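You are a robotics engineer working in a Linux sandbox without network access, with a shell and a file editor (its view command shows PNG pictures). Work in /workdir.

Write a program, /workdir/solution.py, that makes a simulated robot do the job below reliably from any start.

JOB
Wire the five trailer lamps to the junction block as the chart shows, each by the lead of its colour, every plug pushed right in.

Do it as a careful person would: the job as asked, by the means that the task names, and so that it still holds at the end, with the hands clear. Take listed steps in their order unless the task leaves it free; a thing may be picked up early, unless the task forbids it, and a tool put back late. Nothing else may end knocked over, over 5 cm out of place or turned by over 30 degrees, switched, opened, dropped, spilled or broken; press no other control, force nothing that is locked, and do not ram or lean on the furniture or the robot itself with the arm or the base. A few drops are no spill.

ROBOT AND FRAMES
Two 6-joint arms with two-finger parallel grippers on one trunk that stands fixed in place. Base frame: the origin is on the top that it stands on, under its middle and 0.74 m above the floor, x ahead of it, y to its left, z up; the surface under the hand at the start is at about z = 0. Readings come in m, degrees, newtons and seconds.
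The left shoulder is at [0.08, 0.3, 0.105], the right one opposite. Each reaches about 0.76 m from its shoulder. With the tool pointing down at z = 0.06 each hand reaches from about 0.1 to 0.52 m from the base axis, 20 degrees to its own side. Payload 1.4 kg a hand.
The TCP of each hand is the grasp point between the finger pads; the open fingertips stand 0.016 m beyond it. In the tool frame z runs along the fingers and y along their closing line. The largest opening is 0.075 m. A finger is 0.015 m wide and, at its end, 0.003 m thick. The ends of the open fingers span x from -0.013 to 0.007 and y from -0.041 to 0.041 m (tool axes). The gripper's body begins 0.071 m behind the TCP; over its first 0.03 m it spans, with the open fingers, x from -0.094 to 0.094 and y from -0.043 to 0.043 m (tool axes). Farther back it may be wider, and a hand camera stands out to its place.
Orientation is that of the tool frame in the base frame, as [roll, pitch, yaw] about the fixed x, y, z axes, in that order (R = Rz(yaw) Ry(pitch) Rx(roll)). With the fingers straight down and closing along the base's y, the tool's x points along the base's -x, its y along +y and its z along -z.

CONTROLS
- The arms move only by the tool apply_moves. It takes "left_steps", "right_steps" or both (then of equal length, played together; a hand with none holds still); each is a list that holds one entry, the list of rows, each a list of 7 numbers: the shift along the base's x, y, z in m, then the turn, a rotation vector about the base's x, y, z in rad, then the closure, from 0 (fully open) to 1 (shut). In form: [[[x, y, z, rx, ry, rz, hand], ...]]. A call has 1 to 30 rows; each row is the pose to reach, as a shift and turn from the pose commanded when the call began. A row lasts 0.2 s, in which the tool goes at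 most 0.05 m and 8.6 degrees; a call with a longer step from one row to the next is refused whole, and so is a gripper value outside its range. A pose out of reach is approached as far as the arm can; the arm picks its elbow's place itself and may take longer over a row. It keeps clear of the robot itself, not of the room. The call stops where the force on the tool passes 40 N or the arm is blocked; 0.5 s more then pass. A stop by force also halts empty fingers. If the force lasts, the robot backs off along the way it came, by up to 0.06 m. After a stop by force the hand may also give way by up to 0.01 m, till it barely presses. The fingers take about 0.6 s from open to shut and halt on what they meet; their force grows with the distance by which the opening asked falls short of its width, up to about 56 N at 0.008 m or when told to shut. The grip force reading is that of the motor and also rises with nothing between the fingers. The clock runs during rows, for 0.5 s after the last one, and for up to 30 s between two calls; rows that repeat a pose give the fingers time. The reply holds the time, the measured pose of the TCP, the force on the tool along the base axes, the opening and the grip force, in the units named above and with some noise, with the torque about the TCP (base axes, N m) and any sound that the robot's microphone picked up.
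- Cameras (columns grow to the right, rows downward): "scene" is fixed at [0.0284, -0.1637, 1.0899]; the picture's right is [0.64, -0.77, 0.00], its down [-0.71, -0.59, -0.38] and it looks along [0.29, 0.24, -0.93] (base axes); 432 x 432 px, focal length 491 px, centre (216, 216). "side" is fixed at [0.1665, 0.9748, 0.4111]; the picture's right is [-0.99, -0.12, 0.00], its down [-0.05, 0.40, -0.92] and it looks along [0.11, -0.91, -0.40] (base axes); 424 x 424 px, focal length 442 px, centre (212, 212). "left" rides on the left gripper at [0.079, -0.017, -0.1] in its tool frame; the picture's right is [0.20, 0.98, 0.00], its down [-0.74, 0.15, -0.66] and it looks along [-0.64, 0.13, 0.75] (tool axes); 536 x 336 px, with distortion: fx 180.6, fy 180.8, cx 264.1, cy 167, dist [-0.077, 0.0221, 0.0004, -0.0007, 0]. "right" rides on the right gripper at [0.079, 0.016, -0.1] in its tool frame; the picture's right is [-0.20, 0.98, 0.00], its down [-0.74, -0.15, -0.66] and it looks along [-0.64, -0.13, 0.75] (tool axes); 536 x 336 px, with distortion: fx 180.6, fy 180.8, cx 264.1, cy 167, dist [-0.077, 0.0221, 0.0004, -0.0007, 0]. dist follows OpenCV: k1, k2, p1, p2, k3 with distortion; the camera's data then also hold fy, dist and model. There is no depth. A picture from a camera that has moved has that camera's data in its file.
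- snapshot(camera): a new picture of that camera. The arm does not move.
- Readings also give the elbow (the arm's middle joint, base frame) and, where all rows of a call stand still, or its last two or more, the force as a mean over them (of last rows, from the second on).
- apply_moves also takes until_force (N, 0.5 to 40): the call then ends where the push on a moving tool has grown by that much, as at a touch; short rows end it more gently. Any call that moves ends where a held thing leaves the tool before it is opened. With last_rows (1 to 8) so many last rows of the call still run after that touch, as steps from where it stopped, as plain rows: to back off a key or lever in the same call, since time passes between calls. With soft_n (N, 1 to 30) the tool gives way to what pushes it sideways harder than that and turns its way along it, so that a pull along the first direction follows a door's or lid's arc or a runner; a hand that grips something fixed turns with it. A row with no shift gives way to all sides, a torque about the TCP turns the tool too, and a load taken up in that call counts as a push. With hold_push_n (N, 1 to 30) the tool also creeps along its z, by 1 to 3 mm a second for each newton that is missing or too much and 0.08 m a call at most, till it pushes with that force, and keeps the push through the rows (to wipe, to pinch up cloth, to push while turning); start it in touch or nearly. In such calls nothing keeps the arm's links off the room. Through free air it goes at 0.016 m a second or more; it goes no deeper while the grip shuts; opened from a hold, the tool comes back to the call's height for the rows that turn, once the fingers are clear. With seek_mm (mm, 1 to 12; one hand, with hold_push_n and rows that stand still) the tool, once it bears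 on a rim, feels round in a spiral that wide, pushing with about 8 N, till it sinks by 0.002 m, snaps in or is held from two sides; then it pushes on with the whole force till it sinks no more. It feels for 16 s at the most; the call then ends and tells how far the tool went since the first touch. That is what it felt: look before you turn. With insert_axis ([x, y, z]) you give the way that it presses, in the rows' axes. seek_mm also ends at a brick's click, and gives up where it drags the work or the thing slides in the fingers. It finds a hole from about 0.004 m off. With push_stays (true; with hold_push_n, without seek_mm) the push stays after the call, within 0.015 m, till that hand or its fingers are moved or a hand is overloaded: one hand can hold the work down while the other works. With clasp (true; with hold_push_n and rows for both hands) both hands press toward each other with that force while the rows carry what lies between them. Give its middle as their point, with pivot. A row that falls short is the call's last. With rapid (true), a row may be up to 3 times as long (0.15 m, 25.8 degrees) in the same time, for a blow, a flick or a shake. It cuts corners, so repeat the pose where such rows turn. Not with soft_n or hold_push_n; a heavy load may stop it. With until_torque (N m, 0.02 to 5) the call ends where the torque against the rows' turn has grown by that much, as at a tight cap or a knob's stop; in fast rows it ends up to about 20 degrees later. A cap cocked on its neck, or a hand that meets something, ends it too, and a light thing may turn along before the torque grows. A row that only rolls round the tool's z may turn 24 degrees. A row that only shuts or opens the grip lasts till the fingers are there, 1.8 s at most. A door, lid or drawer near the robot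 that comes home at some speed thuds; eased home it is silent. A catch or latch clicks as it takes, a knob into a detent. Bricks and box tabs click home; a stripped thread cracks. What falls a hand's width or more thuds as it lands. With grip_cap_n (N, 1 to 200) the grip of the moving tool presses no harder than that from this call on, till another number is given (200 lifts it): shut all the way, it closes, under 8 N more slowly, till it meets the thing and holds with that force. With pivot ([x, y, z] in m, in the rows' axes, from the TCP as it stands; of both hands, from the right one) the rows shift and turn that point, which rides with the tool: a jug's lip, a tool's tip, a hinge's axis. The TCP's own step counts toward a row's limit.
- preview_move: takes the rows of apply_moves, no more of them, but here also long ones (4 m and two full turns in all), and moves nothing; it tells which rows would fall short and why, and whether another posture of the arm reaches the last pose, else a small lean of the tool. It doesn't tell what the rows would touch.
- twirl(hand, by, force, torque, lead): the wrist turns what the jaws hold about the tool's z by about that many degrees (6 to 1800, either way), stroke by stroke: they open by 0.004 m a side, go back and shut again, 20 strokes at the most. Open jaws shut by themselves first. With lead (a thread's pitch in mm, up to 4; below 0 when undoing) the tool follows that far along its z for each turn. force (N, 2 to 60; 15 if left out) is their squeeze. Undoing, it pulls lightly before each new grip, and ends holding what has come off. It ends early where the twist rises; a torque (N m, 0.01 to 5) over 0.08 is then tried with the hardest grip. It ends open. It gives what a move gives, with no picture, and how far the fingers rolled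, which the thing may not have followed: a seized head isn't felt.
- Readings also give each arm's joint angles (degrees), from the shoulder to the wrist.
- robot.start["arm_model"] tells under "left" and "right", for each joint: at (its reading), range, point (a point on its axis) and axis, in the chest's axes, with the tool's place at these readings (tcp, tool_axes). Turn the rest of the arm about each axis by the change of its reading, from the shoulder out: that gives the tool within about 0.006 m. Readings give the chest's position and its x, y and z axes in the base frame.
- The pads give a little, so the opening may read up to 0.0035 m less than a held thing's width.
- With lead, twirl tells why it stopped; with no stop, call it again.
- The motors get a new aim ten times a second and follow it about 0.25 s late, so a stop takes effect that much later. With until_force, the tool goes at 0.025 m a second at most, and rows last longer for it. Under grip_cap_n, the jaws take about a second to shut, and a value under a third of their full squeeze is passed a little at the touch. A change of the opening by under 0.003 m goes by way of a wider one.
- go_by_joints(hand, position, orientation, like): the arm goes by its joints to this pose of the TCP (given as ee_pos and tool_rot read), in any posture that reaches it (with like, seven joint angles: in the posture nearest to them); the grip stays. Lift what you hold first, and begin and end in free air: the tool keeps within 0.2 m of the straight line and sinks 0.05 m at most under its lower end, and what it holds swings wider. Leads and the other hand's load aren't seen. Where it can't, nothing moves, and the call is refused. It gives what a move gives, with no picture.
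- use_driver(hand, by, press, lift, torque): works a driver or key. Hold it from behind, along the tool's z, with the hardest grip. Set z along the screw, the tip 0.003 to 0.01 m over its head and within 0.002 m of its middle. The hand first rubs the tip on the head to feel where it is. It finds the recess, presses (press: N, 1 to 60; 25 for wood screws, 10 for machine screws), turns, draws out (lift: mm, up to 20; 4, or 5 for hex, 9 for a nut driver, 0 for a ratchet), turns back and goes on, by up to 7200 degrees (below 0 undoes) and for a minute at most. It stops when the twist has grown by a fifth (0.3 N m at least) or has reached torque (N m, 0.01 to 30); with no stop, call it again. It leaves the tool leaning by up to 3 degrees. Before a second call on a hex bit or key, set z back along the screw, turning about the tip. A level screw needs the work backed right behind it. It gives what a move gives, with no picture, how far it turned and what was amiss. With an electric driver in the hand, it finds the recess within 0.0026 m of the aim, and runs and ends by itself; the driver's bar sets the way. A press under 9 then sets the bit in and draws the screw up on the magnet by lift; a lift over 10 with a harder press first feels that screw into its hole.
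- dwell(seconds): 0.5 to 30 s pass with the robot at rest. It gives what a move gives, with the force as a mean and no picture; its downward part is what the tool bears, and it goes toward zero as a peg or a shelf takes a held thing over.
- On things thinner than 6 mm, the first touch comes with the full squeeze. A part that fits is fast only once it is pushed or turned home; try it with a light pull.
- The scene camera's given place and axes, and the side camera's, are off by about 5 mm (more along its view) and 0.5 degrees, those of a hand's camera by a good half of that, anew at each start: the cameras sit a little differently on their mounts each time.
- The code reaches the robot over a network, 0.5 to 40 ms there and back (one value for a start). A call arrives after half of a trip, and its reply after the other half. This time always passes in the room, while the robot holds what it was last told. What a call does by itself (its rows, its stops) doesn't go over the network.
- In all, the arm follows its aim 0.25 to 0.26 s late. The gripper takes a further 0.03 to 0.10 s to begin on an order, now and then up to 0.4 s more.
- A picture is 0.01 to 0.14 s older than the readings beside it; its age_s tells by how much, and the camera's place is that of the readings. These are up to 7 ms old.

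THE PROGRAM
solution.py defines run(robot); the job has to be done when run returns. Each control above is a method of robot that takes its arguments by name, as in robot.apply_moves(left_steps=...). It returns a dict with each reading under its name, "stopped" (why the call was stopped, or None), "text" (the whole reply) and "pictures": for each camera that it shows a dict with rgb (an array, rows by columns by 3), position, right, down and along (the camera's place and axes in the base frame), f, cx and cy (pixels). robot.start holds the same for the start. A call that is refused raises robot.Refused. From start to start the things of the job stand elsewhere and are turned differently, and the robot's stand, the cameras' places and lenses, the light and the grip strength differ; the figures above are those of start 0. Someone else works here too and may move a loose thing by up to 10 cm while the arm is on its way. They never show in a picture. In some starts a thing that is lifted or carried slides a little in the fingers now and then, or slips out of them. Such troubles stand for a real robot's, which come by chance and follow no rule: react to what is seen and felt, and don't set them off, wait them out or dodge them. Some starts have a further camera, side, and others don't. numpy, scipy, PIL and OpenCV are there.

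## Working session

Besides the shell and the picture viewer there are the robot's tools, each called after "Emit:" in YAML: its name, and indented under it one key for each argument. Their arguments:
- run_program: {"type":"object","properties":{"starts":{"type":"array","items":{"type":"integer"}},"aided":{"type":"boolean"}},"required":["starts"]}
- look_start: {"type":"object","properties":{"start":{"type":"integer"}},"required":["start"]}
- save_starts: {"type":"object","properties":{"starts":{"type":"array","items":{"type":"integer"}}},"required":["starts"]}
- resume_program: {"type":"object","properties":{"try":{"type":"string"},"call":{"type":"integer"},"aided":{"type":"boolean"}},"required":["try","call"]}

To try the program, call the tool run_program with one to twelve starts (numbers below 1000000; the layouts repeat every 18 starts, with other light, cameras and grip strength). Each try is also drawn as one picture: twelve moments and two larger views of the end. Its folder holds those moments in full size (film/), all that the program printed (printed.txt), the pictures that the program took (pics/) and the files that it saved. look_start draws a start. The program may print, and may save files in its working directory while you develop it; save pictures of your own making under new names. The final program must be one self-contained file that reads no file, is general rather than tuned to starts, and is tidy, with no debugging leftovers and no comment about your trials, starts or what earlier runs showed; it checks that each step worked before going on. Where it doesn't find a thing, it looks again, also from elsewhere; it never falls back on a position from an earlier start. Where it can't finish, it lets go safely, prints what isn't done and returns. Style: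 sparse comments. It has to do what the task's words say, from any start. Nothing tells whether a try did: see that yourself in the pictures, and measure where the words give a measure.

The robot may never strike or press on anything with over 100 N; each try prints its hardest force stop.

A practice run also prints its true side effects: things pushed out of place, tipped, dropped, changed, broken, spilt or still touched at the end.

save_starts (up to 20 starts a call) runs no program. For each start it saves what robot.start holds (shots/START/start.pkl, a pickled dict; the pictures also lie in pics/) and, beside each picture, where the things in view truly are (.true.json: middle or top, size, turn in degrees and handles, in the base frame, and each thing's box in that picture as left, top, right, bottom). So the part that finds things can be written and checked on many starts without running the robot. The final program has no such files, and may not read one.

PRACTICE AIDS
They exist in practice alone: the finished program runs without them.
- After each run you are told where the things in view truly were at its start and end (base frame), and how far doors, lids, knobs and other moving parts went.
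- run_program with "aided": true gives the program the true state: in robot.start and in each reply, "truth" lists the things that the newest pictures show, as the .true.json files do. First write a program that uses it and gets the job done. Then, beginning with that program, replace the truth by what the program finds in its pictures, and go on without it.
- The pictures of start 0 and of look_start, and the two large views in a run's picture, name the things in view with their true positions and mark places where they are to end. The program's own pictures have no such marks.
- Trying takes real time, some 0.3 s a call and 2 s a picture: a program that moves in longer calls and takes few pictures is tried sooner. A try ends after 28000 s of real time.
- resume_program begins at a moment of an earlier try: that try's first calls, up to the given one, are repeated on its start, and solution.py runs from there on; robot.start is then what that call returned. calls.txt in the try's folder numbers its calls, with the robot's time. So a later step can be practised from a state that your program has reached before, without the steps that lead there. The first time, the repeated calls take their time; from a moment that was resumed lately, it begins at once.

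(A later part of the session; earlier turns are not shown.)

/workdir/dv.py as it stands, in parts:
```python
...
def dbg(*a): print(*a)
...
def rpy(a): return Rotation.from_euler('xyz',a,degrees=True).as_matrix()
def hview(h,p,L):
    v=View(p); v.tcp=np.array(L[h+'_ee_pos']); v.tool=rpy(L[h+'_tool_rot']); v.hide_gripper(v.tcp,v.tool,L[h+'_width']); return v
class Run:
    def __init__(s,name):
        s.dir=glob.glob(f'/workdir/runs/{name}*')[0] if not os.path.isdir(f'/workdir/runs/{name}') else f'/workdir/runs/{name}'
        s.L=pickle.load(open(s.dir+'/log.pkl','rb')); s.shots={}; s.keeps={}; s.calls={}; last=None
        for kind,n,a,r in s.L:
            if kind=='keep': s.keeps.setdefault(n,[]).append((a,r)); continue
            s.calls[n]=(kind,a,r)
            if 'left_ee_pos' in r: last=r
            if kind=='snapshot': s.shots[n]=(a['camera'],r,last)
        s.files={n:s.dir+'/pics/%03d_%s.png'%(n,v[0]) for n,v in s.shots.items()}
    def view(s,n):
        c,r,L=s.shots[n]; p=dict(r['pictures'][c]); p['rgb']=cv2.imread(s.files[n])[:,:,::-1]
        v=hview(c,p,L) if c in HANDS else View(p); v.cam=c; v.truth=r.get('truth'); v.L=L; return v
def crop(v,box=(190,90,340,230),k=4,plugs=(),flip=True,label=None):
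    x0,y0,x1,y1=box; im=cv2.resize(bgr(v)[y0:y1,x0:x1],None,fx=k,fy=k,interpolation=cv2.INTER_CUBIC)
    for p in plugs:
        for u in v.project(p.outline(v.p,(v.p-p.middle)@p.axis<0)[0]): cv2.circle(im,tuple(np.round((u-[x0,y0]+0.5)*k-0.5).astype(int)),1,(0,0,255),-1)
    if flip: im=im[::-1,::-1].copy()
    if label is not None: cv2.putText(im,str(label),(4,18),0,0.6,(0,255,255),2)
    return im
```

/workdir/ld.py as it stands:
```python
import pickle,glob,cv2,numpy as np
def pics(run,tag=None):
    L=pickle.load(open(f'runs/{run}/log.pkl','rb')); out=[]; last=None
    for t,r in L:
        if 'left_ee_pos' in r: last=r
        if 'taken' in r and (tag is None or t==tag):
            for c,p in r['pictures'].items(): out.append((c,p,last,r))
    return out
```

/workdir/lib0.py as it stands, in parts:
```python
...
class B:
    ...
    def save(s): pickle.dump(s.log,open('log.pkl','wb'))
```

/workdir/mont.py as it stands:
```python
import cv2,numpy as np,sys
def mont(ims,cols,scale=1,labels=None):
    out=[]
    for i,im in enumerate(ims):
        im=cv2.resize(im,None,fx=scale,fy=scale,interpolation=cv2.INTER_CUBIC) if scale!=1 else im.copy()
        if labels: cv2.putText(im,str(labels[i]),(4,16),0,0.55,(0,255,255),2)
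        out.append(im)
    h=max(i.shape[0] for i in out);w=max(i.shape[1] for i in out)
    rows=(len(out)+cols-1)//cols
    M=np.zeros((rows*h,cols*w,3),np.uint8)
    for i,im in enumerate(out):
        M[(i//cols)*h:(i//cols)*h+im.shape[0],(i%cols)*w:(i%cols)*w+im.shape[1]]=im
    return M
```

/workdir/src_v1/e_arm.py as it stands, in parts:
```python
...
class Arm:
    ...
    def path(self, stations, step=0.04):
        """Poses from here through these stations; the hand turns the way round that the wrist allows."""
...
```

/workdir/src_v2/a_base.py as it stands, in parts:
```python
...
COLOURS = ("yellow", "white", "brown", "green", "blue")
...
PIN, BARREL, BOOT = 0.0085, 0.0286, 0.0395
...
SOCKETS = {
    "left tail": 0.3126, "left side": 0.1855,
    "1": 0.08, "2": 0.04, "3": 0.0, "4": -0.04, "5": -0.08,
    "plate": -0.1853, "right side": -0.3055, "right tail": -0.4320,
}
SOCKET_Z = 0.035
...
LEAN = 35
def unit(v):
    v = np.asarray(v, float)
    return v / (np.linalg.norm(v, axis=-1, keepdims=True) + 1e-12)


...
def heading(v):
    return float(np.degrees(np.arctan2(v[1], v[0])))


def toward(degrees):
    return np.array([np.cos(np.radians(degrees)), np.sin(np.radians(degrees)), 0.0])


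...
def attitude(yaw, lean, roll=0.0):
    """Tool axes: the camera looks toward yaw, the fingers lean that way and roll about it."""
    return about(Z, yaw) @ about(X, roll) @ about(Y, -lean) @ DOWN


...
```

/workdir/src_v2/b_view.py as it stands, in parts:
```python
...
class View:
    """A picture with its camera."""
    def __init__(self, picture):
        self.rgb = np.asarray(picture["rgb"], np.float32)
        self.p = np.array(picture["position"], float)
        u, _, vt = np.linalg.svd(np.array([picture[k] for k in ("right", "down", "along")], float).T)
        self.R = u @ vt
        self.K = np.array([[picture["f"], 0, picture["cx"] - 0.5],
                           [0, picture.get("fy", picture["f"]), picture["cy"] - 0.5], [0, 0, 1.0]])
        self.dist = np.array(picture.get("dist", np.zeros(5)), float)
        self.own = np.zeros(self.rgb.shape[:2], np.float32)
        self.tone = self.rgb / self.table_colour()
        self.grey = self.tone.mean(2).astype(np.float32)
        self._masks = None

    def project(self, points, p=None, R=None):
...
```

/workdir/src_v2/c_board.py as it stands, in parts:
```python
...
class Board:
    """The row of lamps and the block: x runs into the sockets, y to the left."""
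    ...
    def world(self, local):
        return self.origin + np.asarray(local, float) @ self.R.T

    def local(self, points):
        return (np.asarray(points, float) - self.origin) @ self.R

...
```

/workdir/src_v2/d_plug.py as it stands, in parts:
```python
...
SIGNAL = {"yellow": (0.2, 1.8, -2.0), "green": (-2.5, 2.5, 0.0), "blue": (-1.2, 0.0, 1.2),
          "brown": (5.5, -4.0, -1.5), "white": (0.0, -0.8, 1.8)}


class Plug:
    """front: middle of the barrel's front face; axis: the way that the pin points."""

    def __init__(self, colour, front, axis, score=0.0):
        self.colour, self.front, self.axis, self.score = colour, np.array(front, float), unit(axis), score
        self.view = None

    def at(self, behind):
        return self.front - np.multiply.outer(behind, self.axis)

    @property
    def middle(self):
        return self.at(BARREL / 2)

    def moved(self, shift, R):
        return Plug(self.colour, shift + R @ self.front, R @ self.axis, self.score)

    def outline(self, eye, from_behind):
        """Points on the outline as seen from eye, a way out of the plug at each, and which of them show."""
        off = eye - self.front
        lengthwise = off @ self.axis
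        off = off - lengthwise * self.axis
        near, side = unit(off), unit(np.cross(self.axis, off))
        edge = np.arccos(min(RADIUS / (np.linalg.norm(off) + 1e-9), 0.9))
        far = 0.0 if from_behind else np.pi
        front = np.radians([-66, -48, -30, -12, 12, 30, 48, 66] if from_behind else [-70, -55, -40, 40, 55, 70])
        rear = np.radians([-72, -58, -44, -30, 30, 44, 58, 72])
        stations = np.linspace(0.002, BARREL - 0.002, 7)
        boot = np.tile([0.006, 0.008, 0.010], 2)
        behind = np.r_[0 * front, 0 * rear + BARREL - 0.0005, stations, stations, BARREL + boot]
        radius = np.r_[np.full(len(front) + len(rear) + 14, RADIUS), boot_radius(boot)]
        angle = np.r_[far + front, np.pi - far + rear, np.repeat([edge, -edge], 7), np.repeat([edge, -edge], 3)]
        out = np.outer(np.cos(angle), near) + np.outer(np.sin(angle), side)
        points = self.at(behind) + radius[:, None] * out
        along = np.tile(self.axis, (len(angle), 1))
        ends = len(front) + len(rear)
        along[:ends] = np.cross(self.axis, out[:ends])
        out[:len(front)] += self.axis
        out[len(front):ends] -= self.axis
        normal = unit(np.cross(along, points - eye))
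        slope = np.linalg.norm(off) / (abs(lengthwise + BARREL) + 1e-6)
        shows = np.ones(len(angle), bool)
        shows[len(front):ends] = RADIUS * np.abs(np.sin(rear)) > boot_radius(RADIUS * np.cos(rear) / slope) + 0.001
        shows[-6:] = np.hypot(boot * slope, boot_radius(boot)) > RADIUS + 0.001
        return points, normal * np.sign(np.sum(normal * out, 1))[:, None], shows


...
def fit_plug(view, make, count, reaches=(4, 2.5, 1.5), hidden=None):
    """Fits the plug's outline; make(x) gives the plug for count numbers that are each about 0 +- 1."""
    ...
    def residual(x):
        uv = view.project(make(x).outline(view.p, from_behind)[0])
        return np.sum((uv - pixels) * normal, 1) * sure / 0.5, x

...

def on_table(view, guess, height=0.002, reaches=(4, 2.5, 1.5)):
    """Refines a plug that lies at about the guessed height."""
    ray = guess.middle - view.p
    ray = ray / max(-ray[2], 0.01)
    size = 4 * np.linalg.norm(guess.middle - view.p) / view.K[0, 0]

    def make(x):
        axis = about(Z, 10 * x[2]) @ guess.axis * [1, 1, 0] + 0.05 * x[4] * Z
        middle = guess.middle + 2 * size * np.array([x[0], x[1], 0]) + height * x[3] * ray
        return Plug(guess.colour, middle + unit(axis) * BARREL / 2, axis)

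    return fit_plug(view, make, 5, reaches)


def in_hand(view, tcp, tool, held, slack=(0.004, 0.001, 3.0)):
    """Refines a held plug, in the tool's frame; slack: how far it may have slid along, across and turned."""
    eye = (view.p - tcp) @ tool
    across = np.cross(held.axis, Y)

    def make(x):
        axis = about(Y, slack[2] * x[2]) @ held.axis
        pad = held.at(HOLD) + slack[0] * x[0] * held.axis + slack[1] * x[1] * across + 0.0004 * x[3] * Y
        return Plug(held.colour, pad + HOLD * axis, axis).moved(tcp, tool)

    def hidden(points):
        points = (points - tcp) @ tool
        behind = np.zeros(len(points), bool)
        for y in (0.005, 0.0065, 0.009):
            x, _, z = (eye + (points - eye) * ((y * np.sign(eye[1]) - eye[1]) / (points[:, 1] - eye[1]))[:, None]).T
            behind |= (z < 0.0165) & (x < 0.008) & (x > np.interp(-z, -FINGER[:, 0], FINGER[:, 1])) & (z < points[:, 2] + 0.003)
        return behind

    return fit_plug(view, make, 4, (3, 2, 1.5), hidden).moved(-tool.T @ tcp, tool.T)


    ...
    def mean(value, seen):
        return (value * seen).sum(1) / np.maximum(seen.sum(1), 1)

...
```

```bash
cd /workdir; cat > t22.py <<'E'
from dv import *
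import dv,sys,pickle
# cache: close views of lying plugs and held plugs with the truth
out=[]
for d in sorted(glob.glob('runs/007_start*')):
    r=Run(d.split('/')[1])
    for n in sorted(r.keeps):
        for t,k in r.keeps[n]:
            if t in('plug','ref','held') and n in r.shots:
                T=[x for x in r.calls[n][2].get('truth') or [] if x['name']==k['colour']+' plug']
                if not T: continue
                h,rep,L=r.shots[n]
                near=np.array(L[h+'_ee_pos'])
                T=min(T,key=lambda x:np.linalg.norm(x['centre']-near))
                out.append((d.split('/')[1],n,t,k,T))
pickle.dump(out,open('v/cases.pkl','wb'))
print(len(out)); print(out[0][4])
import collections
print(collections.Counter((t,int(round((T['tilt']-90)/4))*4) for _,_,t,_,T in out if t=='plug').most_common())
E
python3 t22.py; grep -h mount runs/007_start*/dbg.txt
```

```text
608
{'name': 'yellow plug', 'centre': [0.323, 0.445, 0.007], 'size': [0.013, 0.013, 0.048], 'yaw': 157.0, 'tilt': 90, 'foot_top_z': [0.0, 0.013]}
[(('plug', 0), 244), (('plug', -8), 13), (('plug', 16), 13), (('plug', 20), 8), (('plug', -16), 7), (('plug', -12), 4), (('plug', -4), 3), (('plug', 4), 1)]
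[2] mount left [-5.1 1.9 4.3] 0.131 54
[4] mount right [-1.6 -3.4 1.9] 0.077 54
[2] mount left [ 2.1 -0.1 4.8] 0.113 54
[4] mount right [-1.4 3.8 4.2] 0.147 54
[2] mount left [ 4.9 0.8 -1.7] 0.139 54
[4] mount right [ 2.7 -0.1 -2. ] 0.155 54
[2] mount left [-2.6 1.5 2.2] 0.129 54
[4] mount right [ 0.1 -1. -3.9] 0.103 54
[2] mount left [1.5 0.6 0.8] 0.135 54
[4] mount right [ 1.6 0.3 -0.7] 0.138 54
[2] mount left [ 4.1 2.4 -2.7] 0.100 54
[4] mount right [ 4.1 0.4 -3.6] 0.132 54
```

```bash
cd /workdir; python3 - <<'E'
s=open('src/d_plug.py').read()
old=s[s.index("def on_table("):s.index("def in_hand(")]
new='''def on_table(view, guess, height=0.002, reaches=(4, 2.5, 1.5), pitch=None):
    """Refines a plug that lies at about the guessed height and pitch."""
    ray = guess.middle - view.p
    ray = ray / max(-ray[2], 0.01)
    size = 4 * np.linalg.norm(guess.middle - view.p) / view.K[0, 0]
    pitch = guess.pitch if pitch is None else pitch

    def make(x):
        axis = unit(toward(heading(guess.axis) + 10 * x[2]) + np.tan(np.radians(pitch + 3 * x[4])) * Z)
        middle = guess.middle + 2 * size * np.array([x[0], x[1], 0]) + height * x[3] * ray
        return Plug(guess.colour, middle + axis * BARREL / 2, axis)

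    return fit_plug(view, make, 5, reaches)


'''
s=s.replace(old,new)
s=s.replace('''    def moved(self, shift, R):''','''    @property
    def pitch(self):
        return float(np.degrees(np.arcsin(self.axis[2])))

    def moved(self, shift, R):''')
open('src/d_plug.py','w').write(s)
E
cat > t23.py <<'E'
from dv import *
import pickle,sys
C=[c for c in pickle.load(open('v/cases.pkl','rb')) if c[2]=='plug']
R={}
rng=np.random.default_rng(0)
sel=[c for c in C if abs(c[4]['tilt']-90)>3 or rng.random()<0.16]
for d,n,t,k,T in sel:
    r=R.setdefault(d,None) or Run(d); R[d]=r
    v=r.view(n); g=Plug(k['colour'],k['front'],k['axis'])
    fits=[on_table(v,g,0.008,pitch=p) for p in (-14,-7,0,8,16)]
    el=np.degrees(np.arcsin(unit(v.p-g.middle)[2]))
    print('%2s %4d %-6s el%3.0f true %3d z%3.0f old %4.0f |'%(d[9:],n,k['colour'],el,T['tilt']-90,T['centre'][2]*1e3,g.pitch),' '.join('%4.0f/%.2f/%3.0f'%(f.pitch,f.score,(f.middle[2]-g.middle[2])*1e3) for f in fits))
E
python3 t23.py
```

```text
[ WARN:0@0.438] global loadsave.cpp:275 findDecoder imread_('/workdir/runs/007_start13/pics/035_left.png'): can't open/read file: check file path/integrity
Traceback (most recent call last):
  File "/workdir/t23.py", line 9, in <module>
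    v=r.view(n); g=Plug(k['colour'],k['front'],k['axis'])
  File "/workdir/dv.py", line 30, in view
    c,r,L=s.shots[n]; p=dict(r['pictures'][c]); p['rgb']=cv2.imread(s.files[n])[:,:,::-1]
                                                         ~~~~~~~~~~~~~~~~~~~~~~^^^^^^^^^^
TypeError: 'NoneType' object is not subscriptable
```

```bash
cd /workdir; python3 - <<'E'
s=open('dv.py').read()
s=s.replace("s.files={n:s.dir+'/pics/%03d_%s.png'%(n,v[0]) for n,v in s.shots.items()}","s.files=dict(zip(sorted(s.shots),sorted((f for f in glob.glob(s.dir+'/pics/*.png') if '/000_' not in f),key=lambda f:int(os.path.basename(f).split('_')[0]))))\n        assert all(s.shots[n][0] in f for n,f in s.files.items())")
open('dv.py','w').write(s)
E
python3 t23.py
```

```text
13   35 yellow el 19 true   0 z  7 old    0 |   -8/0.87/  5   -3/0.90/  3   -1/0.94/  2    1/0.88/  0    6/0.71/ -3
13   58 blue   el 44 true   0 z  7 old   -4 |  -12/1.00/  4   -9/0.96/  3   -6/1.00/  2   -1/1.00/ -2    8/0.84/ -8
13  163 green  el 31 true   0 z  7 old   -2 |   -5/1.00/  2   -4/1.00/  2   -2/1.00/  1    2/1.00/ -1    7/0.90/ -5
13  193 white  el 41 true   0 z  7 old   -5 |  -12/0.96/  3   -9/0.93/  2   -7/0.93/  1   -2/0.93/ -2    8/0.72/ -9
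13  251 brown  el 49 true   0 z  7 old   -4 |  -11/0.87/  6   -7/0.93/  5   -3/0.91/  3    2/0.88/  1   11/0.75/ -2
13  269 brown  el 38 true   0 z  7 old   -2 |   -8/0.93/  4   -5/0.96/  3   -2/0.96/  1    2/0.93/ -2    9/0.84/ -8
13  367 blue   el 34 true   0 z  7 old   -4 |   -8/1.00/  3   -6/1.00/  2   -4/1.00/  1   -2/1.00/ -1    5/0.97/ -4
13  653 white  el 41 true -10 z  9 old   -7 |  -15/0.96/  5  -13/0.96/  3   -9/0.88/  1   -0/0.55/ -6   16/0.44/  2
13  669 white  el 37 true -10 z  9 old  -10 |  -17/0.93/  7  -15/0.82/  4  -11/0.79/  1   -4/0.64/ -6   15/0.47/  6
16   41 blue   el 19 true   0 z  7 old   -0 |   -9/0.81/  8   -6/0.87/  6   -3/0.89/  5    2/0.85/  2   14/0.65/  1
16   95 blue   el 34 true   0 z  7 old   -4 |   -8/1.00/  4   -5/1.00/  3   -4/1.00/  2   -1/0.96/  1    5/0.93/ -3
16  167 blue   el 41 true  14 z 10 old    2 |   -8/0.89/  5   -3/0.97/  5    2/1.00/  3    7/1.00/ -0   13/1.00/ -3
16  169 blue   el 32 true  14 z 10 old    2 |   -4/0.89/  4   -1/0.96/  3    3/0.96/  2    7/0.97/  1   12/0.97/ -2
16  177 blue   el 17 true  14 z 10 old    6 |   -7/0.70/  7    3/0.78/  4    6/0.87/  3   10/0.88/  1   13/0.86/  0
16  232 blue   el 42 true  19 z 11 old    2 |   -7/0.89/  6   -3/1.00/  5    3/1.00/  3    9/1.00/ -0   15/1.00/ -3
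16  234 blue   el 32 true  19 z 11 old    5 |   -3/0.93/  4    1/0.93/  4    5/1.00/  3   10/1.00/  1   14/1.00/ -1
16  242 blue   el 17 true  19 z 11 old    7 |  -11/0.53/  4    2/0.75/  3    7/0.94/  3   10/0.90/  2   13/0.91/  1
16  248 blue   el 17 true  19 z 11 old    8 |   -7/0.79/  4    0/0.80/  3    7/0.88/  4   10/0.93/  3   13/0.97/  2
16  308 green  el 41 true   0 z  7 old   -2 |   -8/1.00/  7   -5/1.00/  5   -2/1.00/  3    2/0.97/  0   10/0.91/ -5
16  350 green  el 50 true   0 z  7 old    4 |  -12/0.60/  5   -5/0.64/  6    1/0.67/  8    8/0.66/  7   12/0.92/  7
16  377 green  el 31 true   0 z  7 old   -2 |   -7/1.00/  5   -5/0.99/  4   -2/1.00/  3    2/0.93/ -0   13/0.58/ -6
16  447 brown  el 41 true -14 z 10 old   -5 |  -14/0.93/ 11  -11/0.89/  8   -6/0.82/  3    2/0.65/ -6   12/0.62/-12
16  449 brown  el 30 true -14 z 10 old   -9 |  -14/0.86/  7  -12/0.87/  6   -9/0.79/  3    4/0.54/ -7   16/0.49/ -3
16  456 brown  el 20 true -14 z 10 old    1 |  -13/0.77/ 12   -6/0.49/ 11   -0/0.43/ 10    7/0.42/  8   15/0.39/  6
16  462 brown  el 18 true -14 z 10 old    3 |   -7/0.42/ 12   -4/0.56/ 10    1/0.48/  9    7/0.43/  8   13/0.39/  6
16  510 blue   el 43 true   0 z  7 old   -4 |   -9/1.00/  6   -7/1.00/  5   -5/1.00/  3    1/1.00/ -1   10/0.81/ -5
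16  588 blue   el 45 true  18 z 11 old    4 |   -9/0.83/  4   -5/0.87/  3    1/1.00/  3    9/1.00/ -0   15/1.00/ -2
16  590 blue   el 33 true  18 z 11 old    4 |   -3/0.93/  3   -0/0.93/  2    4/1.00/  1    8/1.00/  0   13/1.00/ -1
16  599 blue   el 20 true  18 z 11 old    6 |   -3/0.67/  3    5/0.64/  2   10/0.78/  1   12/0.78/  1   15/0.82/ -1
16  652 blue   el 44 true  19 z 11 old    2 |   -8/0.90/  6   -4/0.90/  4    3/1.00/  3    9/1.00/ -0   15/1.00/ -2
16  654 blue   el 31 true  19 z 11 old    4 |   -3/0.89/  4    0/0.86/  4    4/0.97/  3    8/1.00/  1   13/1.00/ -1
16  663 blue   el 17 true  19 z 11 old    7 |  -10/0.73/ 16    6/0.91/  3   10/0.97/  2   12/0.97/  1   14/0.97/  1
16  669 blue   el 17 true  19 z 11 old    9 |   -8/0.60/ 12    5/0.91/  4    8/0.98/  4   10/0.97/  3   13/0.97/  2
16  769 yellow el 43 true -11 z 10 old   -9 |  -14/1.00/ 10  -13/1.00/  8  -10/0.96/  5   -1/0.87/ -4   11/0.62/-14
16  771 yellow el 31 true -11 z 10 old   -9 |  -12/1.00/  7  -11/1.00/  7   -9/1.00/  5   -6/0.86/  2   11/0.47/-10
16  778 yellow el 18 true -11 z 10 old   -6 |  -15/0.00/ -8   -9/0.75/  2    7/0.57/  4   13/0.48/  6   18/0.52/  5
16  784 yellow el 19 true -11 z 10 old   -6 |  -19/0.79/ 12   -7/0.74/ -3    1/0.80/ -3   13/0.45/  7   18/0.45/  7
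16  930 brown  el 64 true -10 z 11 old    0 |  -13/1.00/  2   -6/1.00/  3   -0/1.00/  5    6/1.00/  7   12/0.93/  9
16  932 brown  el 58 true -10 z 11 old   -1 |  -13/1.00/  1   -7/1.00/  3   -2/1.00/  5    5/0.86/  6   12/0.82/  6
16  939 brown  el 50 true  -9 z 11 old   -3 |  -12/0.88/  4   -4/0.80/  3    2/0.82/  5    7/0.90/  6   12/0.95/  6
16  958 brown  el 39 true  -8 z  9 old   -6 |  -11/0.95/  8   -9/0.95/  6   -6/0.95/  3    1/0.79/ -2   13/0.60/ -7
16  960 brown  el 36 true  -8 z  9 old    2 |   -9/0.22/ -0   -4/0.35/  3    2/0.32/  5    8/0.43/  4   16/0.19/  3
16  969 brown  el 39 true  -8 z  9 old   -5 |  -12/0.94/  8   -8/0.97/  6   -6/0.93/  4    2/0.50/ -5   14/0.53/ -8
16  971 brown  el 37 true  -8 z  9 old    3 |  -11/0.38/ -3   -6/0.41/ -0    3/0.45/  5    9/0.36/  8   16/0.41/  7
16 1039 brown  el 43 true   0 z  7 old   -2 |   -8/1.00/  9   -5/1.00/  7   -2/1.00/  5    2/1.00/  2   11/0.97/ -4
 4   28 blue   el 32 true   0 z  7 old   -5 |   -9/0.97/  4   -7/0.95/  3   -5/0.94/  2    0/0.75/ -4   11/0.69/-13
 4   64 brown  el 20 true   0 z  7 old    3 |  -17/0.69/ -2   -8/0.46/ -1    2/0.86/  2    5/0.85/  1   14/0.59/ -4
 4  201 brown  el 41 true   0 z  7 old   -0 |   -7/1.00/  7   -4/0.96/  4   -0/0.97/  1    4/0.97/ -2   12/0.97/ -7
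 4  215 brown  el 22 true   0 z  7 old    1 |  -17/0.51/ -3   -3/0.65/  4    1/0.69/  2    6/0.64/ -1   14/0.59/ -6
 4  240 yellow el 53 true   0 z  7 old   -3 |  -11/1.00/  4   -7/1.00/  2   -3/1.00/ -1    4/1.00/ -4   13/1.00/ -8
 4  263 yellow el 40 true  -9 z  9 old   -5 |  -11/1.00/  6   -9/1.00/  4   -5/0.97/  1    3/0.97/ -7   12/0.78/-13
 4  265 yellow el 30 true  -9 z  9 old   -7 |  -10/1.00/  3   -8/1.00/  2   -7/1.00/  2   -5/1.00/  0    8/0.57/-12
 4  273 yellow el 18 true  -9 z  9 old   -7 |   -9/0.89/  2   -8/0.86/  2   -2/0.76/  3   12/0.39/  4   14/0.51/ -2
 4  278 yellow el 19 true  -9 z  9 old   -5 |   -8/0.97/  4   -7/0.97/  4   -6/0.97/  3   13/0.42/  4   13/0.52/ -3
 4  317 yellow el 20 true   0 z  7 old    2 |   -3/0.85/  2    0/0.94/  2    1/0.94/  2    3/0.95/  1    6/0.92/  0
 4  355 green  el 39 true   0 z  7 old   -2 |   -8/1.00/  4   -5/1.00/  2   -2/1.00/ -0    2/1.00/ -3   10/0.97/ -8
 6   37 yellow el 33 true   0 z  7 old   -3 |   -6/1.00/  3   -5/1.00/  2   -3/0.96/  1   -1/1.00/ -1    5/0.90/ -5
 6  224 yellow el 32 true   0 z  7 old   -2 |   -5/1.00/  3   -3/1.00/  1   -2/1.00/  0    1/1.00/ -1    5/1.00/ -3
 6  261 green  el 42 true   0 z  7 old   -4 |  -10/1.00/  1   -8/1.00/ -1   -4/1.00/ -3    0/0.93/ -6    8/0.94/-11
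 6  311 white  el 38 true   0 z  7 old   -2 |   -9/0.97/  3   -7/0.97/  1   -3/0.97/ -2    4/0.87/ -7   12/0.70/-12
 6  321 white  el 18 true   0 z  7 old    0 |  -12/0.28/ 11   -7/0.26/  5   -1/0.30/ -0    6/0.29/ -4   16/0.19/ -0
 6  384 blue   el 57 true   0 z  7 old    4 |  -11/0.80/ -5   -3/0.86/ -0    4/0.84/  2   11/0.87/  4   15/0.87/  6
 6  408 green  el 55 true   0 z  7 old   -1 |  -13/1.00/  4   -7/0.97/  0   -1/0.91/ -3    6/0.86/ -7   15/0.83/ -8
 6  436 green  el 35 true  -5 z  8 old   -5 |  -10/1.00/  4   -8/1.00/  2   -6/1.00/  1   -1/1.00/ -3    8/0.80/-10
 6  438 green  el 31 true  -5 z  8 old   -6 |  -10/1.00/  3   -8/1.00/  2   -6/1.00/  0   -3/1.00/ -2    6/0.57/ -9
 6  445 green  el 19 true  -5 z  8 old   -2 |   -7/0.82/  3   -5/0.90/  2   -3/0.90/  1    0/0.92/ -0    5/0.66/ -4
 8  186 blue   el 17 true   0 z  7 old   -0 |  -12/0.70/  9   -2/0.75/  1    1/0.71/ -0    9/0.57/ -1   18/0.50/ -1
 8  244 blue   el 44 true  18 z 11 old    2 |   -6/0.97/  4   -2/1.00/  2    3/1.00/ -0    8/1.00/ -3   14/1.00/ -5
 8  246 blue   el 33 true  18 z 11 old    2 |   -4/0.82/  3   -1/0.96/  2    2/1.00/  0    7/1.00/ -1   12/1.00/ -4
 8  255 blue   el 16 true  18 z 11 old    2 |  -11/0.84/  6   -1/0.71/  2    3/0.76/  1    8/0.82/ -1   12/0.74/ -3
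 8  371 blue   el 42 true  16 z 11 old    3 |   -5/0.97/  4   -1/0.97/  2    3/1.00/  0    8/1.00/ -2   14/1.00/ -4
 8  373 blue   el 32 true  16 z 11 old    2 |   -3/0.96/  3   -1/0.96/  1    2/1.00/  0    7/1.00/ -2   12/0.97/ -3
 8  382 blue   el 16 true  16 z 11 old   -2 |  -13/0.82/  3   -6/0.68/  1    4/0.67/  0    9/0.82/ -1   13/0.79/ -3
 8  387 blue   el 17 true  16 z 11 old    8 |  -11/0.79/  8    1/0.74/  4    4/0.83/  3    9/0.80/  1   13/0.86/ -1
 8  520 blue   el 46 true   0 z  7 old   -4 |   -9/1.00/  4   -7/1.00/  3   -4/1.00/  0    2/1.00/ -4   11/0.94/ -9
 8  535 blue   el 19 true   0 z  7 old   -2 |   -6/0.89/  2   -5/0.88/  2   -3/0.89/  1   -1/0.88/  0    9/0.66/ -4
 8 1054 green  el 58 true -15 z 11 old   -3 |  -16/1.00/ 12  -11/1.00/  7   -3/0.97/  1    6/0.81/ -4   16/0.83/ -6
 8 1056 green  el 56 true -15 z 11 old   -7 |  -18/1.00/  9  -14/1.00/  6   -7/0.97/  1    4/0.66/ -6   15/0.57/ -7
 8 1062 green  el 49 true -15 z 11 old   -7 |  -17/1.00/  9  -15/0.96/  8  -12/0.97/  6    0/0.47/ -5   14/0.47/-11
 9   58 blue   el 41 true   0 z  7 old   -4 |   -9/1.00/  4   -7/1.00/  2   -4/1.00/  0    2/1.00/ -4   10/0.97/-10
 9   96 green  el 32 true   0 z  7 old   -3 |   -7/0.93/  3   -5/0.93/  1   -3/0.93/  0   -0/0.89/ -2   10/0.59/ -9
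 9  126 brown  el 42 true   0 z  7 old   -1 |   -8/0.96/  5   -4/1.00/  3   -1/1.00/ -0    5/1.00/ -5   12/0.88/-10
 9  199 white  el 31 true   0 z  7 old   -4 |   -9/0.92/  3   -5/0.99/  2   -4/0.95/  0    2/0.95/ -2   10/0.67/-10
 9  207 white  el 18 true   0 z  7 old    0 |  -17/0.39/ 13   -9/0.29/  4    1/0.32/ 10    8/0.31/  7   15/0.26/  9
 9  212 white  el 20 true   0 z  7 old   -0 |  -18/0.72/ -3  -11/0.34/-12   -2/0.31/-10    7/0.43/  2   15/0.36/ -2
 9  343 green  el 41 true   0 z  7 old   -3 |   -9/1.00/  4   -6/1.00/  1   -3/1.00/ -1    2/0.97/ -4   10/0.94/ -9
```

```bash
cd /workdir; cat > t24.py <<'E'
from dv import *
import dv,pickle,sys
C=[c for c in pickle.load(open('v/cases.pkl','rb')) if c[2]=='plug']
R={}
rng=np.random.default_rng(1)
sel=[c for c in C if abs(c[4]['tilt']-90)>3 or rng.random()<0.5]
def fit(view,guess,swell,pitch,sig):
    ray = guess.middle - view.p
    ray = ray / max(-ray[2], 0.01)
    size = 4 * np.linalg.norm(guess.middle - view.p) / view.K[0, 0]
    def make(x):
        axis = unit(toward(heading(guess.axis) + 10 * x[2]) + np.tan(np.radians(pitch + sig * x[4])) * Z)
        middle = guess.middle + 2 * size * np.array([x[0], x[1], 0]) + 0.012 * x[3] * ray
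        return Plug(guess.colour, middle + axis * BARREL / 2, axis)
    e=View.edges
    def edges(signal,uv,normal,reach,weight=None):
        p,d,o=e(view,signal,uv,normal,reach,weight); return p-swell*normal,d,o
    view.edges=edges
    return fit_plug(view, make, 5, (4,2.5,1.5,1.5))
rows=[]
for d,n,t,k,T in sel:
    r=R.setdefault(d,None) or Run(d); R[d]=r
    v=r.view(n); g=Plug(k['colour'],k['front'],k['axis'])
    el=np.degrees(np.arcsin(unit(v.p-g.middle)[2]))
    fs=[fit(v,g,s,0,14) for s in (0,0.2,0.4)]
    rows.append((COLOURS.index(k['colour']),el,T['tilt']-90,*[f.pitch for f in fs],*[f.score for f in fs],*[(f.middle[2]-g.middle[2])*1e3 for f in fs],int(d[9:]),n))
np.save('v/t24.npy',rows)
E
python3 t24.py; python3 - <<'E'
import numpy as np
np.set_printoptions(precision=1,suppress=True,linewidth=200)
A=np.load('/workdir/v/t24.npy'); flat=np.abs(A[:,2])<2
mad=lambda x:1.48*np.median(np.abs(x-np.median(x,0)),0)
for lo,hi in((0,24),(24,36),(36,47),(47,90)):
    m=flat&(A[:,1]>lo)&(A[:,1]<=hi); print('el',lo,hi,m.sum(),np.median(A[m,3:6],0),mad(A[m,3:6]),'score',A[m,6:9].mean(0)*10,'dz',np.median(A[m,9:12],0))
for c in range(5):
    m=flat&(A[:,0]==c)&(A[:,1]>24)&(A[:,1]<47); m2=flat&(A[:,0]==c)&(A[:,1]<24); print('col',c,m.sum(),np.median(A[m,3:6],0),mad(A[m,3:6]),'| low',m2.sum(),np.median(A[m2,3:6],0),mad(A[m2,3:6]))
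for s in set(A[:,12]):
    m=flat&(A[:,12]==s)&(A[:,1]>24)&(A[:,1]<47); print('start',s,m.sum(),np.median(A[m,3:6],0),mad(A[m,3:6]))
for r in A[~flat&(A[:,1]<47)]: print('%d/%d el%.0f t%.0f: %.0f %.0f (%.2f)'%(r[12],r[13],r[1],r[2],r[3],r[4],r[7]),end=' | ')
E
```

```text
el 0 24 42 [-0.9 -0.2  0.4] [2.9 2.7 3.1] score [7.2 7.2 7.1] dz [ 1.6  0.4 -0.6]
el 24 36 29 [-3.9 -3.1 -2.3] [3.7 4.1 4. ] score [9.4 9.4 9.4] dz [ 1.4 -0.5 -2.6]
el 36 47 32 [-5.8 -4.5 -3.1] [2.6 2.4 2.7] score [9.6 9.6 9.6] dz [ 2.4 -0.6 -3.6]
el 47 90 16 [8.4 7.6 7.8] [15.3 12.8  9.4] score [8.3 8.3 8.2] dz [ 6.   2.4 -1.3]
col 0 17 [-2.7 -1.2  0.1] [2.6 3.7 3.8] | low 10 [-0.9 -0.6 -0.1] [1.2 1.1 1.3]
col 1 14 [-7.  -5.6 -4.3] [2.4 2.8 3.3] | low 9 [2.7 4.2 4.8] [16.8 14.6 15.2]
col 2 9 [2.3 3.  4.3] [4.6 5.4 5.9] | low 7 [0.7 1.4 1.9] [2.5 1.8 1.9]
col 3 10 [-4.9 -3.6 -2.2] [2.8 3.  3. ] | low 3 [-2.  -1.7 -1.5] [1.6 1.8 2.1]
col 4 11 [-6.8 -5.6 -4.4] [0.9 1.3 1. ] | low 13 [-1.5 -0.3  0.4] [2.3 1.7 1.1]
start 4.0 11 [-2.3 -1.3 -0.4] [6.8 7.3 6.9]
start 6.0 10 [-4.6 -3.8 -2.6] [2.1 2.1 1.9]
start 8.0 13 [-5.4 -4.6 -3.6] [4.3 4.9 5.3]
start 9.0 8 [-6.2 -5.1 -3.8] [1.9 2.2 2.4]
start 13.0 10 [-6.4 -5.5 -4.4] [2.9 3.3 3.3]
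start 16.0 9 [-4.  -2.3 -1.2] [1.8 3.2 3.4]
13/653 el41 t-10: -15 -15 (0.96) | 13/669 el37 t-10: -18 -17 (0.93) | 16/167 el41 t14: 4 6 (1.00) | 16/169 el32 t14: 4 5 (0.97) | 16/177 el17 t14: 11 11 (0.89) | 16/232 el42 t19: 7 10 (1.00) | 16/234 el32 t19: 9 11 (1.00) | 16/242 el17 t19: 10 11 (0.94) | 16/248 el17 t19: 11 12 (0.90) | 16/447 el41 t-14: -15 -14 (0.89) | 16/449 el30 t-14: -14 -13 (0.86) | 16/456 el20 t-14: -3 -1 (0.47) | 16/462 el18 t-14: 0 1 (0.46) | 16/588 el45 t18: 2 4 (1.00) | 16/590 el33 t18: 7 8 (1.00) | 16/599 el20 t18: 14 15 (0.82) | 16/652 el44 t19: 6 10 (1.00) | 16/654 el31 t19: 7 8 (1.00) | 16/663 el17 t19: 13 14 (0.97) | 16/669 el17 t19: 11 11 (0.97) | 16/769 el43 t-11: -14 -14 (1.00) | 16/771 el31 t-11: -11 -11 (1.00) | 16/778 el18 t-11: 20 21 (0.46) | 16/784 el19 t-11: 2 2 (0.79) | 16/958 el39 t-8: -10 -10 (0.95) | 16/960 el36 t-8: 10 11 (0.35) | 16/969 el39 t-8: -10 -9 (0.97) | 16/971 el37 t-8: 12 12 (0.40) | 4/263 el40 t-9: -11 -9 (1.00) | 4/265 el30 t-9: -9 -8 (1.00) | 4/273 el18 t-9: -6 -7 (0.83) | 4/278 el19 t-9: -7 -7 (0.97) | 6/436 el35 t-5: -8 -7 (1.00) | 6/438 el31 t-5: -9 -8 (1.00) | 6/445 el19 t-5: -4 -4 (0.90) | 8/244 el44 t18: 6 9 (1.00) | 8/246 el33 t18: 4 6 (1.00) | 8/255 el16 t18: 6 6 (0.81) | 8/371 el42 t16: 7 10 (1.00) | 8/373 el32 t16: 6 6 (1.00) | 8/382 el16 t16: 9 10 (0.82) | 8/387 el17 t16: 8 10 (0.87) | 
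```

```bash
cd /workdir; cat > t25.py <<'E'
from dv import *
import dv,pickle,sys
C={(c[0][9:],c[1]):c for c in pickle.load(open('v/cases.pkl','rb')) if c[2]=='plug'}
ims=[]
for key in [('9',58),('16',95),('13',269),('4',201),('9',96),('6',37),('9',199),('16',234)]:
    d,n,t,k,T=C[key]; v=Run(d).view(n); g=Plug(k['colour'],k['front'],k['axis'])
    f=on_table(v,g,0.008,pitch=T['tilt']-90+4)
    u=v.project(f.middle).astype(int); box=(u[0]-16,u[1]-24,u[0]+16,u[1]+24)
    a=crop(v,box,7,[f],label='%s %.0f'%(k['colour'],f.pitch))
    s=(v.tone@np.array(SIGNAL[k['colour']])); s=s[box[1]:box[3],box[0]:box[2]]; s=(s-s.min())/(s.max()-s.min())*255
    b=cv2.resize(s.astype(np.uint8),None,fx=7,fy=7,interpolation=cv2.INTER_CUBIC)[::-1,::-1]
    ims.append(np.vstack([a,np.dstack([b]*3)]))
cv2.imwrite('v/a.png',np.hstack(ims))
E
python3 t25.py
```

```text
(no output)
```

View /workdir/v/a.png

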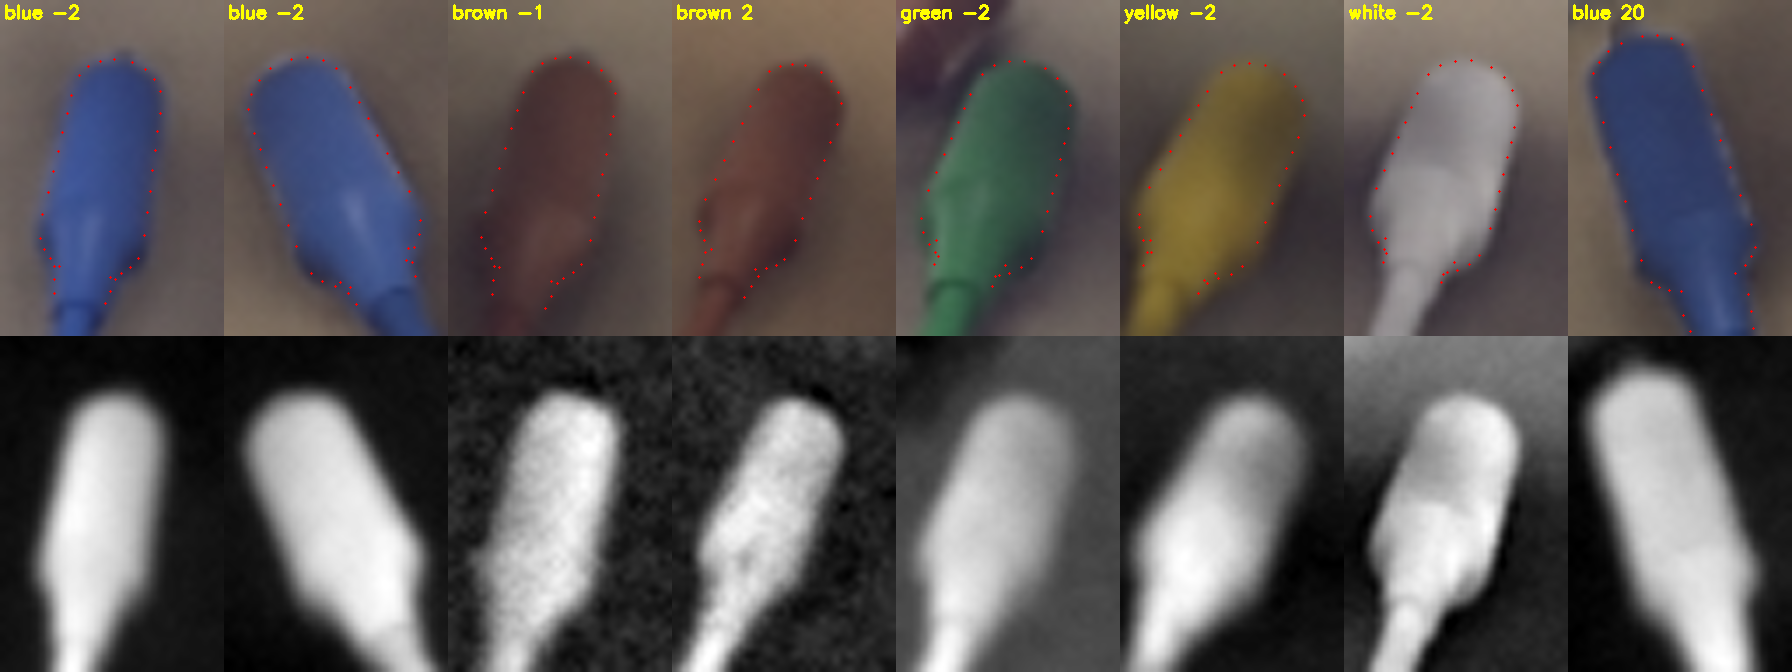

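```bash
cd /workdir; python3 - <<'E'
s=open('src/d_plug.py').read()
s=s.replace('''class Plug:
    """front''','''# Where the barrel's shaded rear rim seems to lie in that signal, and by how many pixels blur swells an outline.
REAR = {"yellow": 0.0274, "green": 0.0261, "blue": 0.0252, "brown": 0.0298, "white": 0.0252}
SWELL = 0.25


class Plug:
    """front''')
s=s.replace('''          "brown": (5.5, -4.0, -1.5), "white": (0.0, -0.8, 1.8)}


# Where''','''          "brown": (5.5, -4.0, -1.5), "white": (0.0, -0.8, 1.8)}
# Where''')
s=s.replace("0 * rear + BARREL - 0.0005, stations","0 * rear + REAR[self.colour], stations")
s=s.replace("return np.sum((uv - pixels) * normal, 1) * sure / 0.5, x","return (np.sum((uv - pixels) * normal, 1) + SWELL) * sure / 0.5, x")
s=s.replace("def on_table(view, guess, height=0.002, reaches=(4, 2.5, 1.5), pitch=None):","def on_table(view, guess, height=0.002, pitch=None, slack=2.5):")
s=s.replace("pitch + 3 * x[4]","pitch + slack * x[4]").replace("return fit_plug(view, make, 5, reaches)","return fit_plug(view, make, 5)")
open('src/d_plug.py','w').write(s)
E
cat > t26.py <<'E'
from dv import *
import sys,dv,pickle
dv.dbg=lambda *a:None
A=attitude(0,LEAN); cases=[]
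for d in sorted(glob.glob(f'runs/{sys.argv[1]}_start*')):
    r=Run(d.split('/')[1]); b=[k for n in r.keeps for t,k in r.keeps[n] if t=='board'][0]; B=Board(b['origin'],b['yaw'])
    last={}
    for n in sorted(r.calls):
        for t in r.calls[n][2].get('truth') or []:
            if 'plug' in t['name'] and abs(t['centre'][2]-0.034)<0.0015 and abs(t['tilt']-90)<6:
                l=B.local(t['centre']); name=min(SOCKETS,key=lambda k:abs(SOCKETS[k]-l[1]))
                if abs(l[0]+0.0155)<0.015: last[name]=np.array(t['centre'])
    X0=np.median([c[0] for c in last.values()]); Y0=np.median([c[1]-SOCKETS[k] for k,c in last.items()])
    seq=[(n,t,k) for n in sorted(r.keeps) for t,k in r.keeps[n]]; first=False; plugs=[]
    for i,(n,t,k) in enumerate(seq):
        if t=='plug': plugs.append((n,k))
        if t=='ref': first=True; nref=n
        if t=='held' and first:
            first=False; home=np.array([X0,Y0+SOCKETS[k['name']],0.0345])
            T=min([t for t in r.calls[n][2]['truth'] if t['name']==k['colour']+' plug'],key=lambda t:np.linalg.norm(t['centre']-home))
            c=B.world(T['centre']-home+[-0.0155,SOCKETS[k['name']],SOCKET_Z]); ax=B.R@np.array([np.cos(np.radians(T['tilt']-90)),0,np.sin(np.radians(T['tilt']-90))])
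            p,R=k['tool']; true=Plug(k['colour'],c+0.0155*ax,ax).moved(-R.T@p,R.T)
            m,g=plugs[-1]; Tl=min([t for t in r.calls[m][2]['truth'] if t['name']==k['colour']+' plug'],key=lambda t:np.linalg.norm(t['centre']-g['front']))
            cases.append((d.split('/')[1],m,g['front'],g['axis'],Tl['tilt']-90,nref,n,k['name'],k['colour'],true.front,true.axis,k['front'],k['axis']))
pickle.dump(cases,open('v/held.pkl','wb')); print(len(cases))
E
python3 t26.py 007
cat > t27.py <<'E'
from dv import *
import dv,pickle,re
A=attitude(0,LEAN); R={}; rows=[]
for d,m,f,a,tilt,nref,n,name,colour,tf,ta,hf,ha in pickle.load(open('v/held.pkl','rb')):
    if abs(tilt)>3: continue
    r=R.setdefault(d,None) or Run(d); R[d]=r
    v=r.view(m); mount=np.array([float(x) for x in re.findall(r'-?\d+\.\d*',[l for l in open(r.dir+'/dbg.txt') if 'mount '+v.cam in l][0])][:3])/1e3
    s=r.calls[0][2]; v0=s['pictures'][v.cam]; R0=rpy(s[v.cam+'_tool_rot']); u,_,vt=np.linalg.svd(np.array([v0[k] for k in('right','down','along')]).T)
    eye=(np.array(v0['position'])-s[v.cam+'_ee_pos'])@R0, R0.T@(u@vt)
    Rt=v.R@eye[1].T; pt=v.p-Rt@eye[0]; v.p=v.p+Rt@mount
    row=[name.isdigit(),COLOURS.index(colour)]; e=A@(tf-hf)*1e3; row+=[e[0],e[2]+0.33*e[0]]
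    for sw,h in((0.25,0.003),(0.25,0.0012),(0,0.003)):
        dv.SWELL=sw
        fit=on_table(v,Plug(colour,f,a),h,pitch=0); p=fit.moved(-Rt.T@pt,Rt.T); e=A@(tf-p.front)*1e3; row+=[e[0],e[2]+0.33*e[0]]
    rows.append(row+[fit.score*10])
D=np.array(rows,float); mad=lambda x:1.48*np.median(np.abs(x-np.median(x,0)),0)
for nm,m in[('block',D[:,0]==1),('lamp',D[:,0]==0)]+[(c,D[:,1]==i) for i,c in enumerate(COLOURS)]: print(nm,m.sum(),np.median(D[m,2:],0),mad(D[m,2:]))
print(D[D[:,0]==1][:,1:])
E
python3 t27.py
```

```text
67
block 29 [ 0.41 -0.51  2.95  0.18  2.22  0.17  5.48  0.15  7.42] [2.9  1.3  4.82 1.17 3.11 1.19 4.85 1.25 2.09]
lamp 28 [ 4.3  -0.66  4.63  0.06  4.61  0.12  7.31  0.02  7.86] [3.11 1.65 4.91 1.05 5.19 1.05 5.12 1.2  1.88]
yellow 10 [ 3.02 -0.66  3.91 -0.09  3.63 -0.07  6.75 -0.13  9.34] [3.27 0.26 2.77 0.68 2.76 0.71 2.38 0.79 0.72]
white 13 [ 2.37 -1.4   7.47 -0.31  3.96 -0.62  9.6   0.03  4.11] [4.56 1.41 6.02 2.19 5.54 2.38 5.9  2.07 0.95]
brown 12 [-0.35 -0.44 -4.77  0.04 -3.13  0.12 -2.39 -0.09  7.58] [2.4  1.49 2.66 1.11 2.04 1.06 1.61 1.14 0.84]
green 10 [ 3.57 -0.47  5.72  0.62  5.3   0.6   9.32  0.57  9.07] [2.88 1.55 3.58 0.5  3.39 0.39 3.67 0.53 0.39]
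blue 12 [ 2.24 -0.17  4.46  0.17  4.19  0.16  7.2   0.1   7.7 ] [3.83 1.18 2.58 1.16 3.48 1.16 3.31 1.28 1.1 ]
[[  4.    -1.63  -1.88   2.95  -0.59   1.79  -0.64   4.78  -0.75   6.21]
 [  3.     3.05  -0.42   6.08   1.11   5.66   1.09   8.75   1.07   9.11]
 [  1.     2.37  -3.46  11.53  -1.93   6.98  -1.65  13.59  -2.09   3.65]
 [  2.    -2.03  -1.78  -5.8   -0.54  -3.85  -0.47  -3.36  -0.7    7.42]
 [  0.     0.21  -2.16   3.97  -0.68   2.9   -0.72   6.35  -0.82   6.25]
 [  1.    -0.36  -1.4    6.2    1.58   3.96   1.6    7.71   1.55   4.21]
 [  4.     2.45  -0.35   3.86  -0.19   3.36  -0.23   6.67  -0.19   9.03]
 [  3.    -0.44  -1.67   0.41  -0.71   0.12  -0.72   2.71  -0.79   6.67]
 [  1.    -0.13  -1.13   2.75   0.81   1.73   1.22   4.01   0.9    4.  ]
 [  4.    -0.07   0.09  -1.5    1.01   2.99   1.37   0.79   1.     5.75]
 [  2.    -1.92  -0.41  -7.14   0.87  -3.74   1.11  -3.48   0.91   7.67]
 [  3.     1.45  -0.51   3.27   0.4    3.19   0.4    6.32   0.36   8.84]
 [  1.     2.43  -2.58   9.47  -2.59   2.22  -2.23  11.08  -2.25   3.11]
 [  0.     0.41  -0.69   0.49   0.24   0.46   0.25   3.43   0.25   8.68]
 [  2.    -0.11  -0.97  -4.37   0.95  -2.52   0.87  -2.08   0.78   7.53]
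 [  0.     1.25  -0.85   1.07   0.07   1.37   0.08   3.88  -0.     9.71]
 [  1.     5.45  -1.53   8.27  -0.66   6.95  -0.62   9.6   -0.67   2.94]
 [  4.     2.03  -1.38   5.55   0.18   5.02   0.17   8.53   0.15   7.57]
 [  4.    -0.36   0.6   -1.09   0.35  -0.62   0.39   2.16   0.31   8.55]
 [  2.    -1.04   0.68  -5.66   1.3   -4.27   1.35  -2.85   1.17   8.2 ]
 [  0.     5.27   0.31   3.75   0.68   3.84   0.69   6.87   0.68  10.  ]
 [  3.     1.8    1.13   2.4    0.27   2.04   0.26   5.48   0.23   9.05]
 [  1.    -8.52  -1.52 -16.33  -2.11 -11.09  -2.99 -12.89  -2.52   3.4 ]
 [  1.     9.82   2.3   17.51   2.88  13.84   2.69  20.58   2.87   5.52]
 [  2.    -1.63  -0.35  -5.98  -0.69  -4.35  -0.6   -2.8   -0.76   7.06]
 [  4.     0.09  -0.28   2.91  -0.73   1.05  -0.86   5.14  -0.85   6.72]
 [  3.     4.1    1.28   7.06   0.97   5.46   0.86   9.88   0.96   8.66]
 [  1.     6.87   0.14   8.82   0.11   7.19   0.08  10.91   0.03   4.2 ]
 [  0.     2.78  -0.5    4.69  -0.75   3.41  -0.84   7.44  -0.83   7.5 ]]
```

```bash
cd /workdir; cat > t25.py <<'E'
from dv import *
import dv,pickle,sys
ims=[]
for d,m,f,a,tilt,nref,n,name,colour,tf,ta,hf,ha in pickle.load(open('v/held.pkl','rb')):
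    if colour!='white' or len(ims)>=10: continue
    r=Run(d); v=r.view(m); g=Plug(colour,f,a)
    f=on_table(v,g,0.002,pitch=0)
    u=v.project(f.middle).astype(int); box=(u[0]-18,u[1]-22,u[0]+18,u[1]+20)
    a=crop(v,box,5,[f],label='%s/%d'%(d[9:],m))
    t=cv2.GaussianBlur(v.tone,(0,0),0.5)
    S=[]
    for s in (v.tone@np.array(SIGNAL[colour]), (t[...,2]-0.5*t[...,0]-0.5*t[...,1])/(t.mean(2)+0.05)):
        s=s[box[1]:box[3],box[0]:box[2]]; s=(s-s.min())/(s.max()-s.min())*255
        S.append(np.dstack([cv2.resize(s.astype(np.uint8),None,fx=5,fy=5,interpolation=cv2.INTER_CUBIC)[::-1,::-1]]*3))
    ims.append(np.vstack([a,*S,crop(r.view(n),box,5)]))
cv2.imwrite('v/a.png',np.hstack(ims))
E
python3 t25.py
```

```text
(no output)
```

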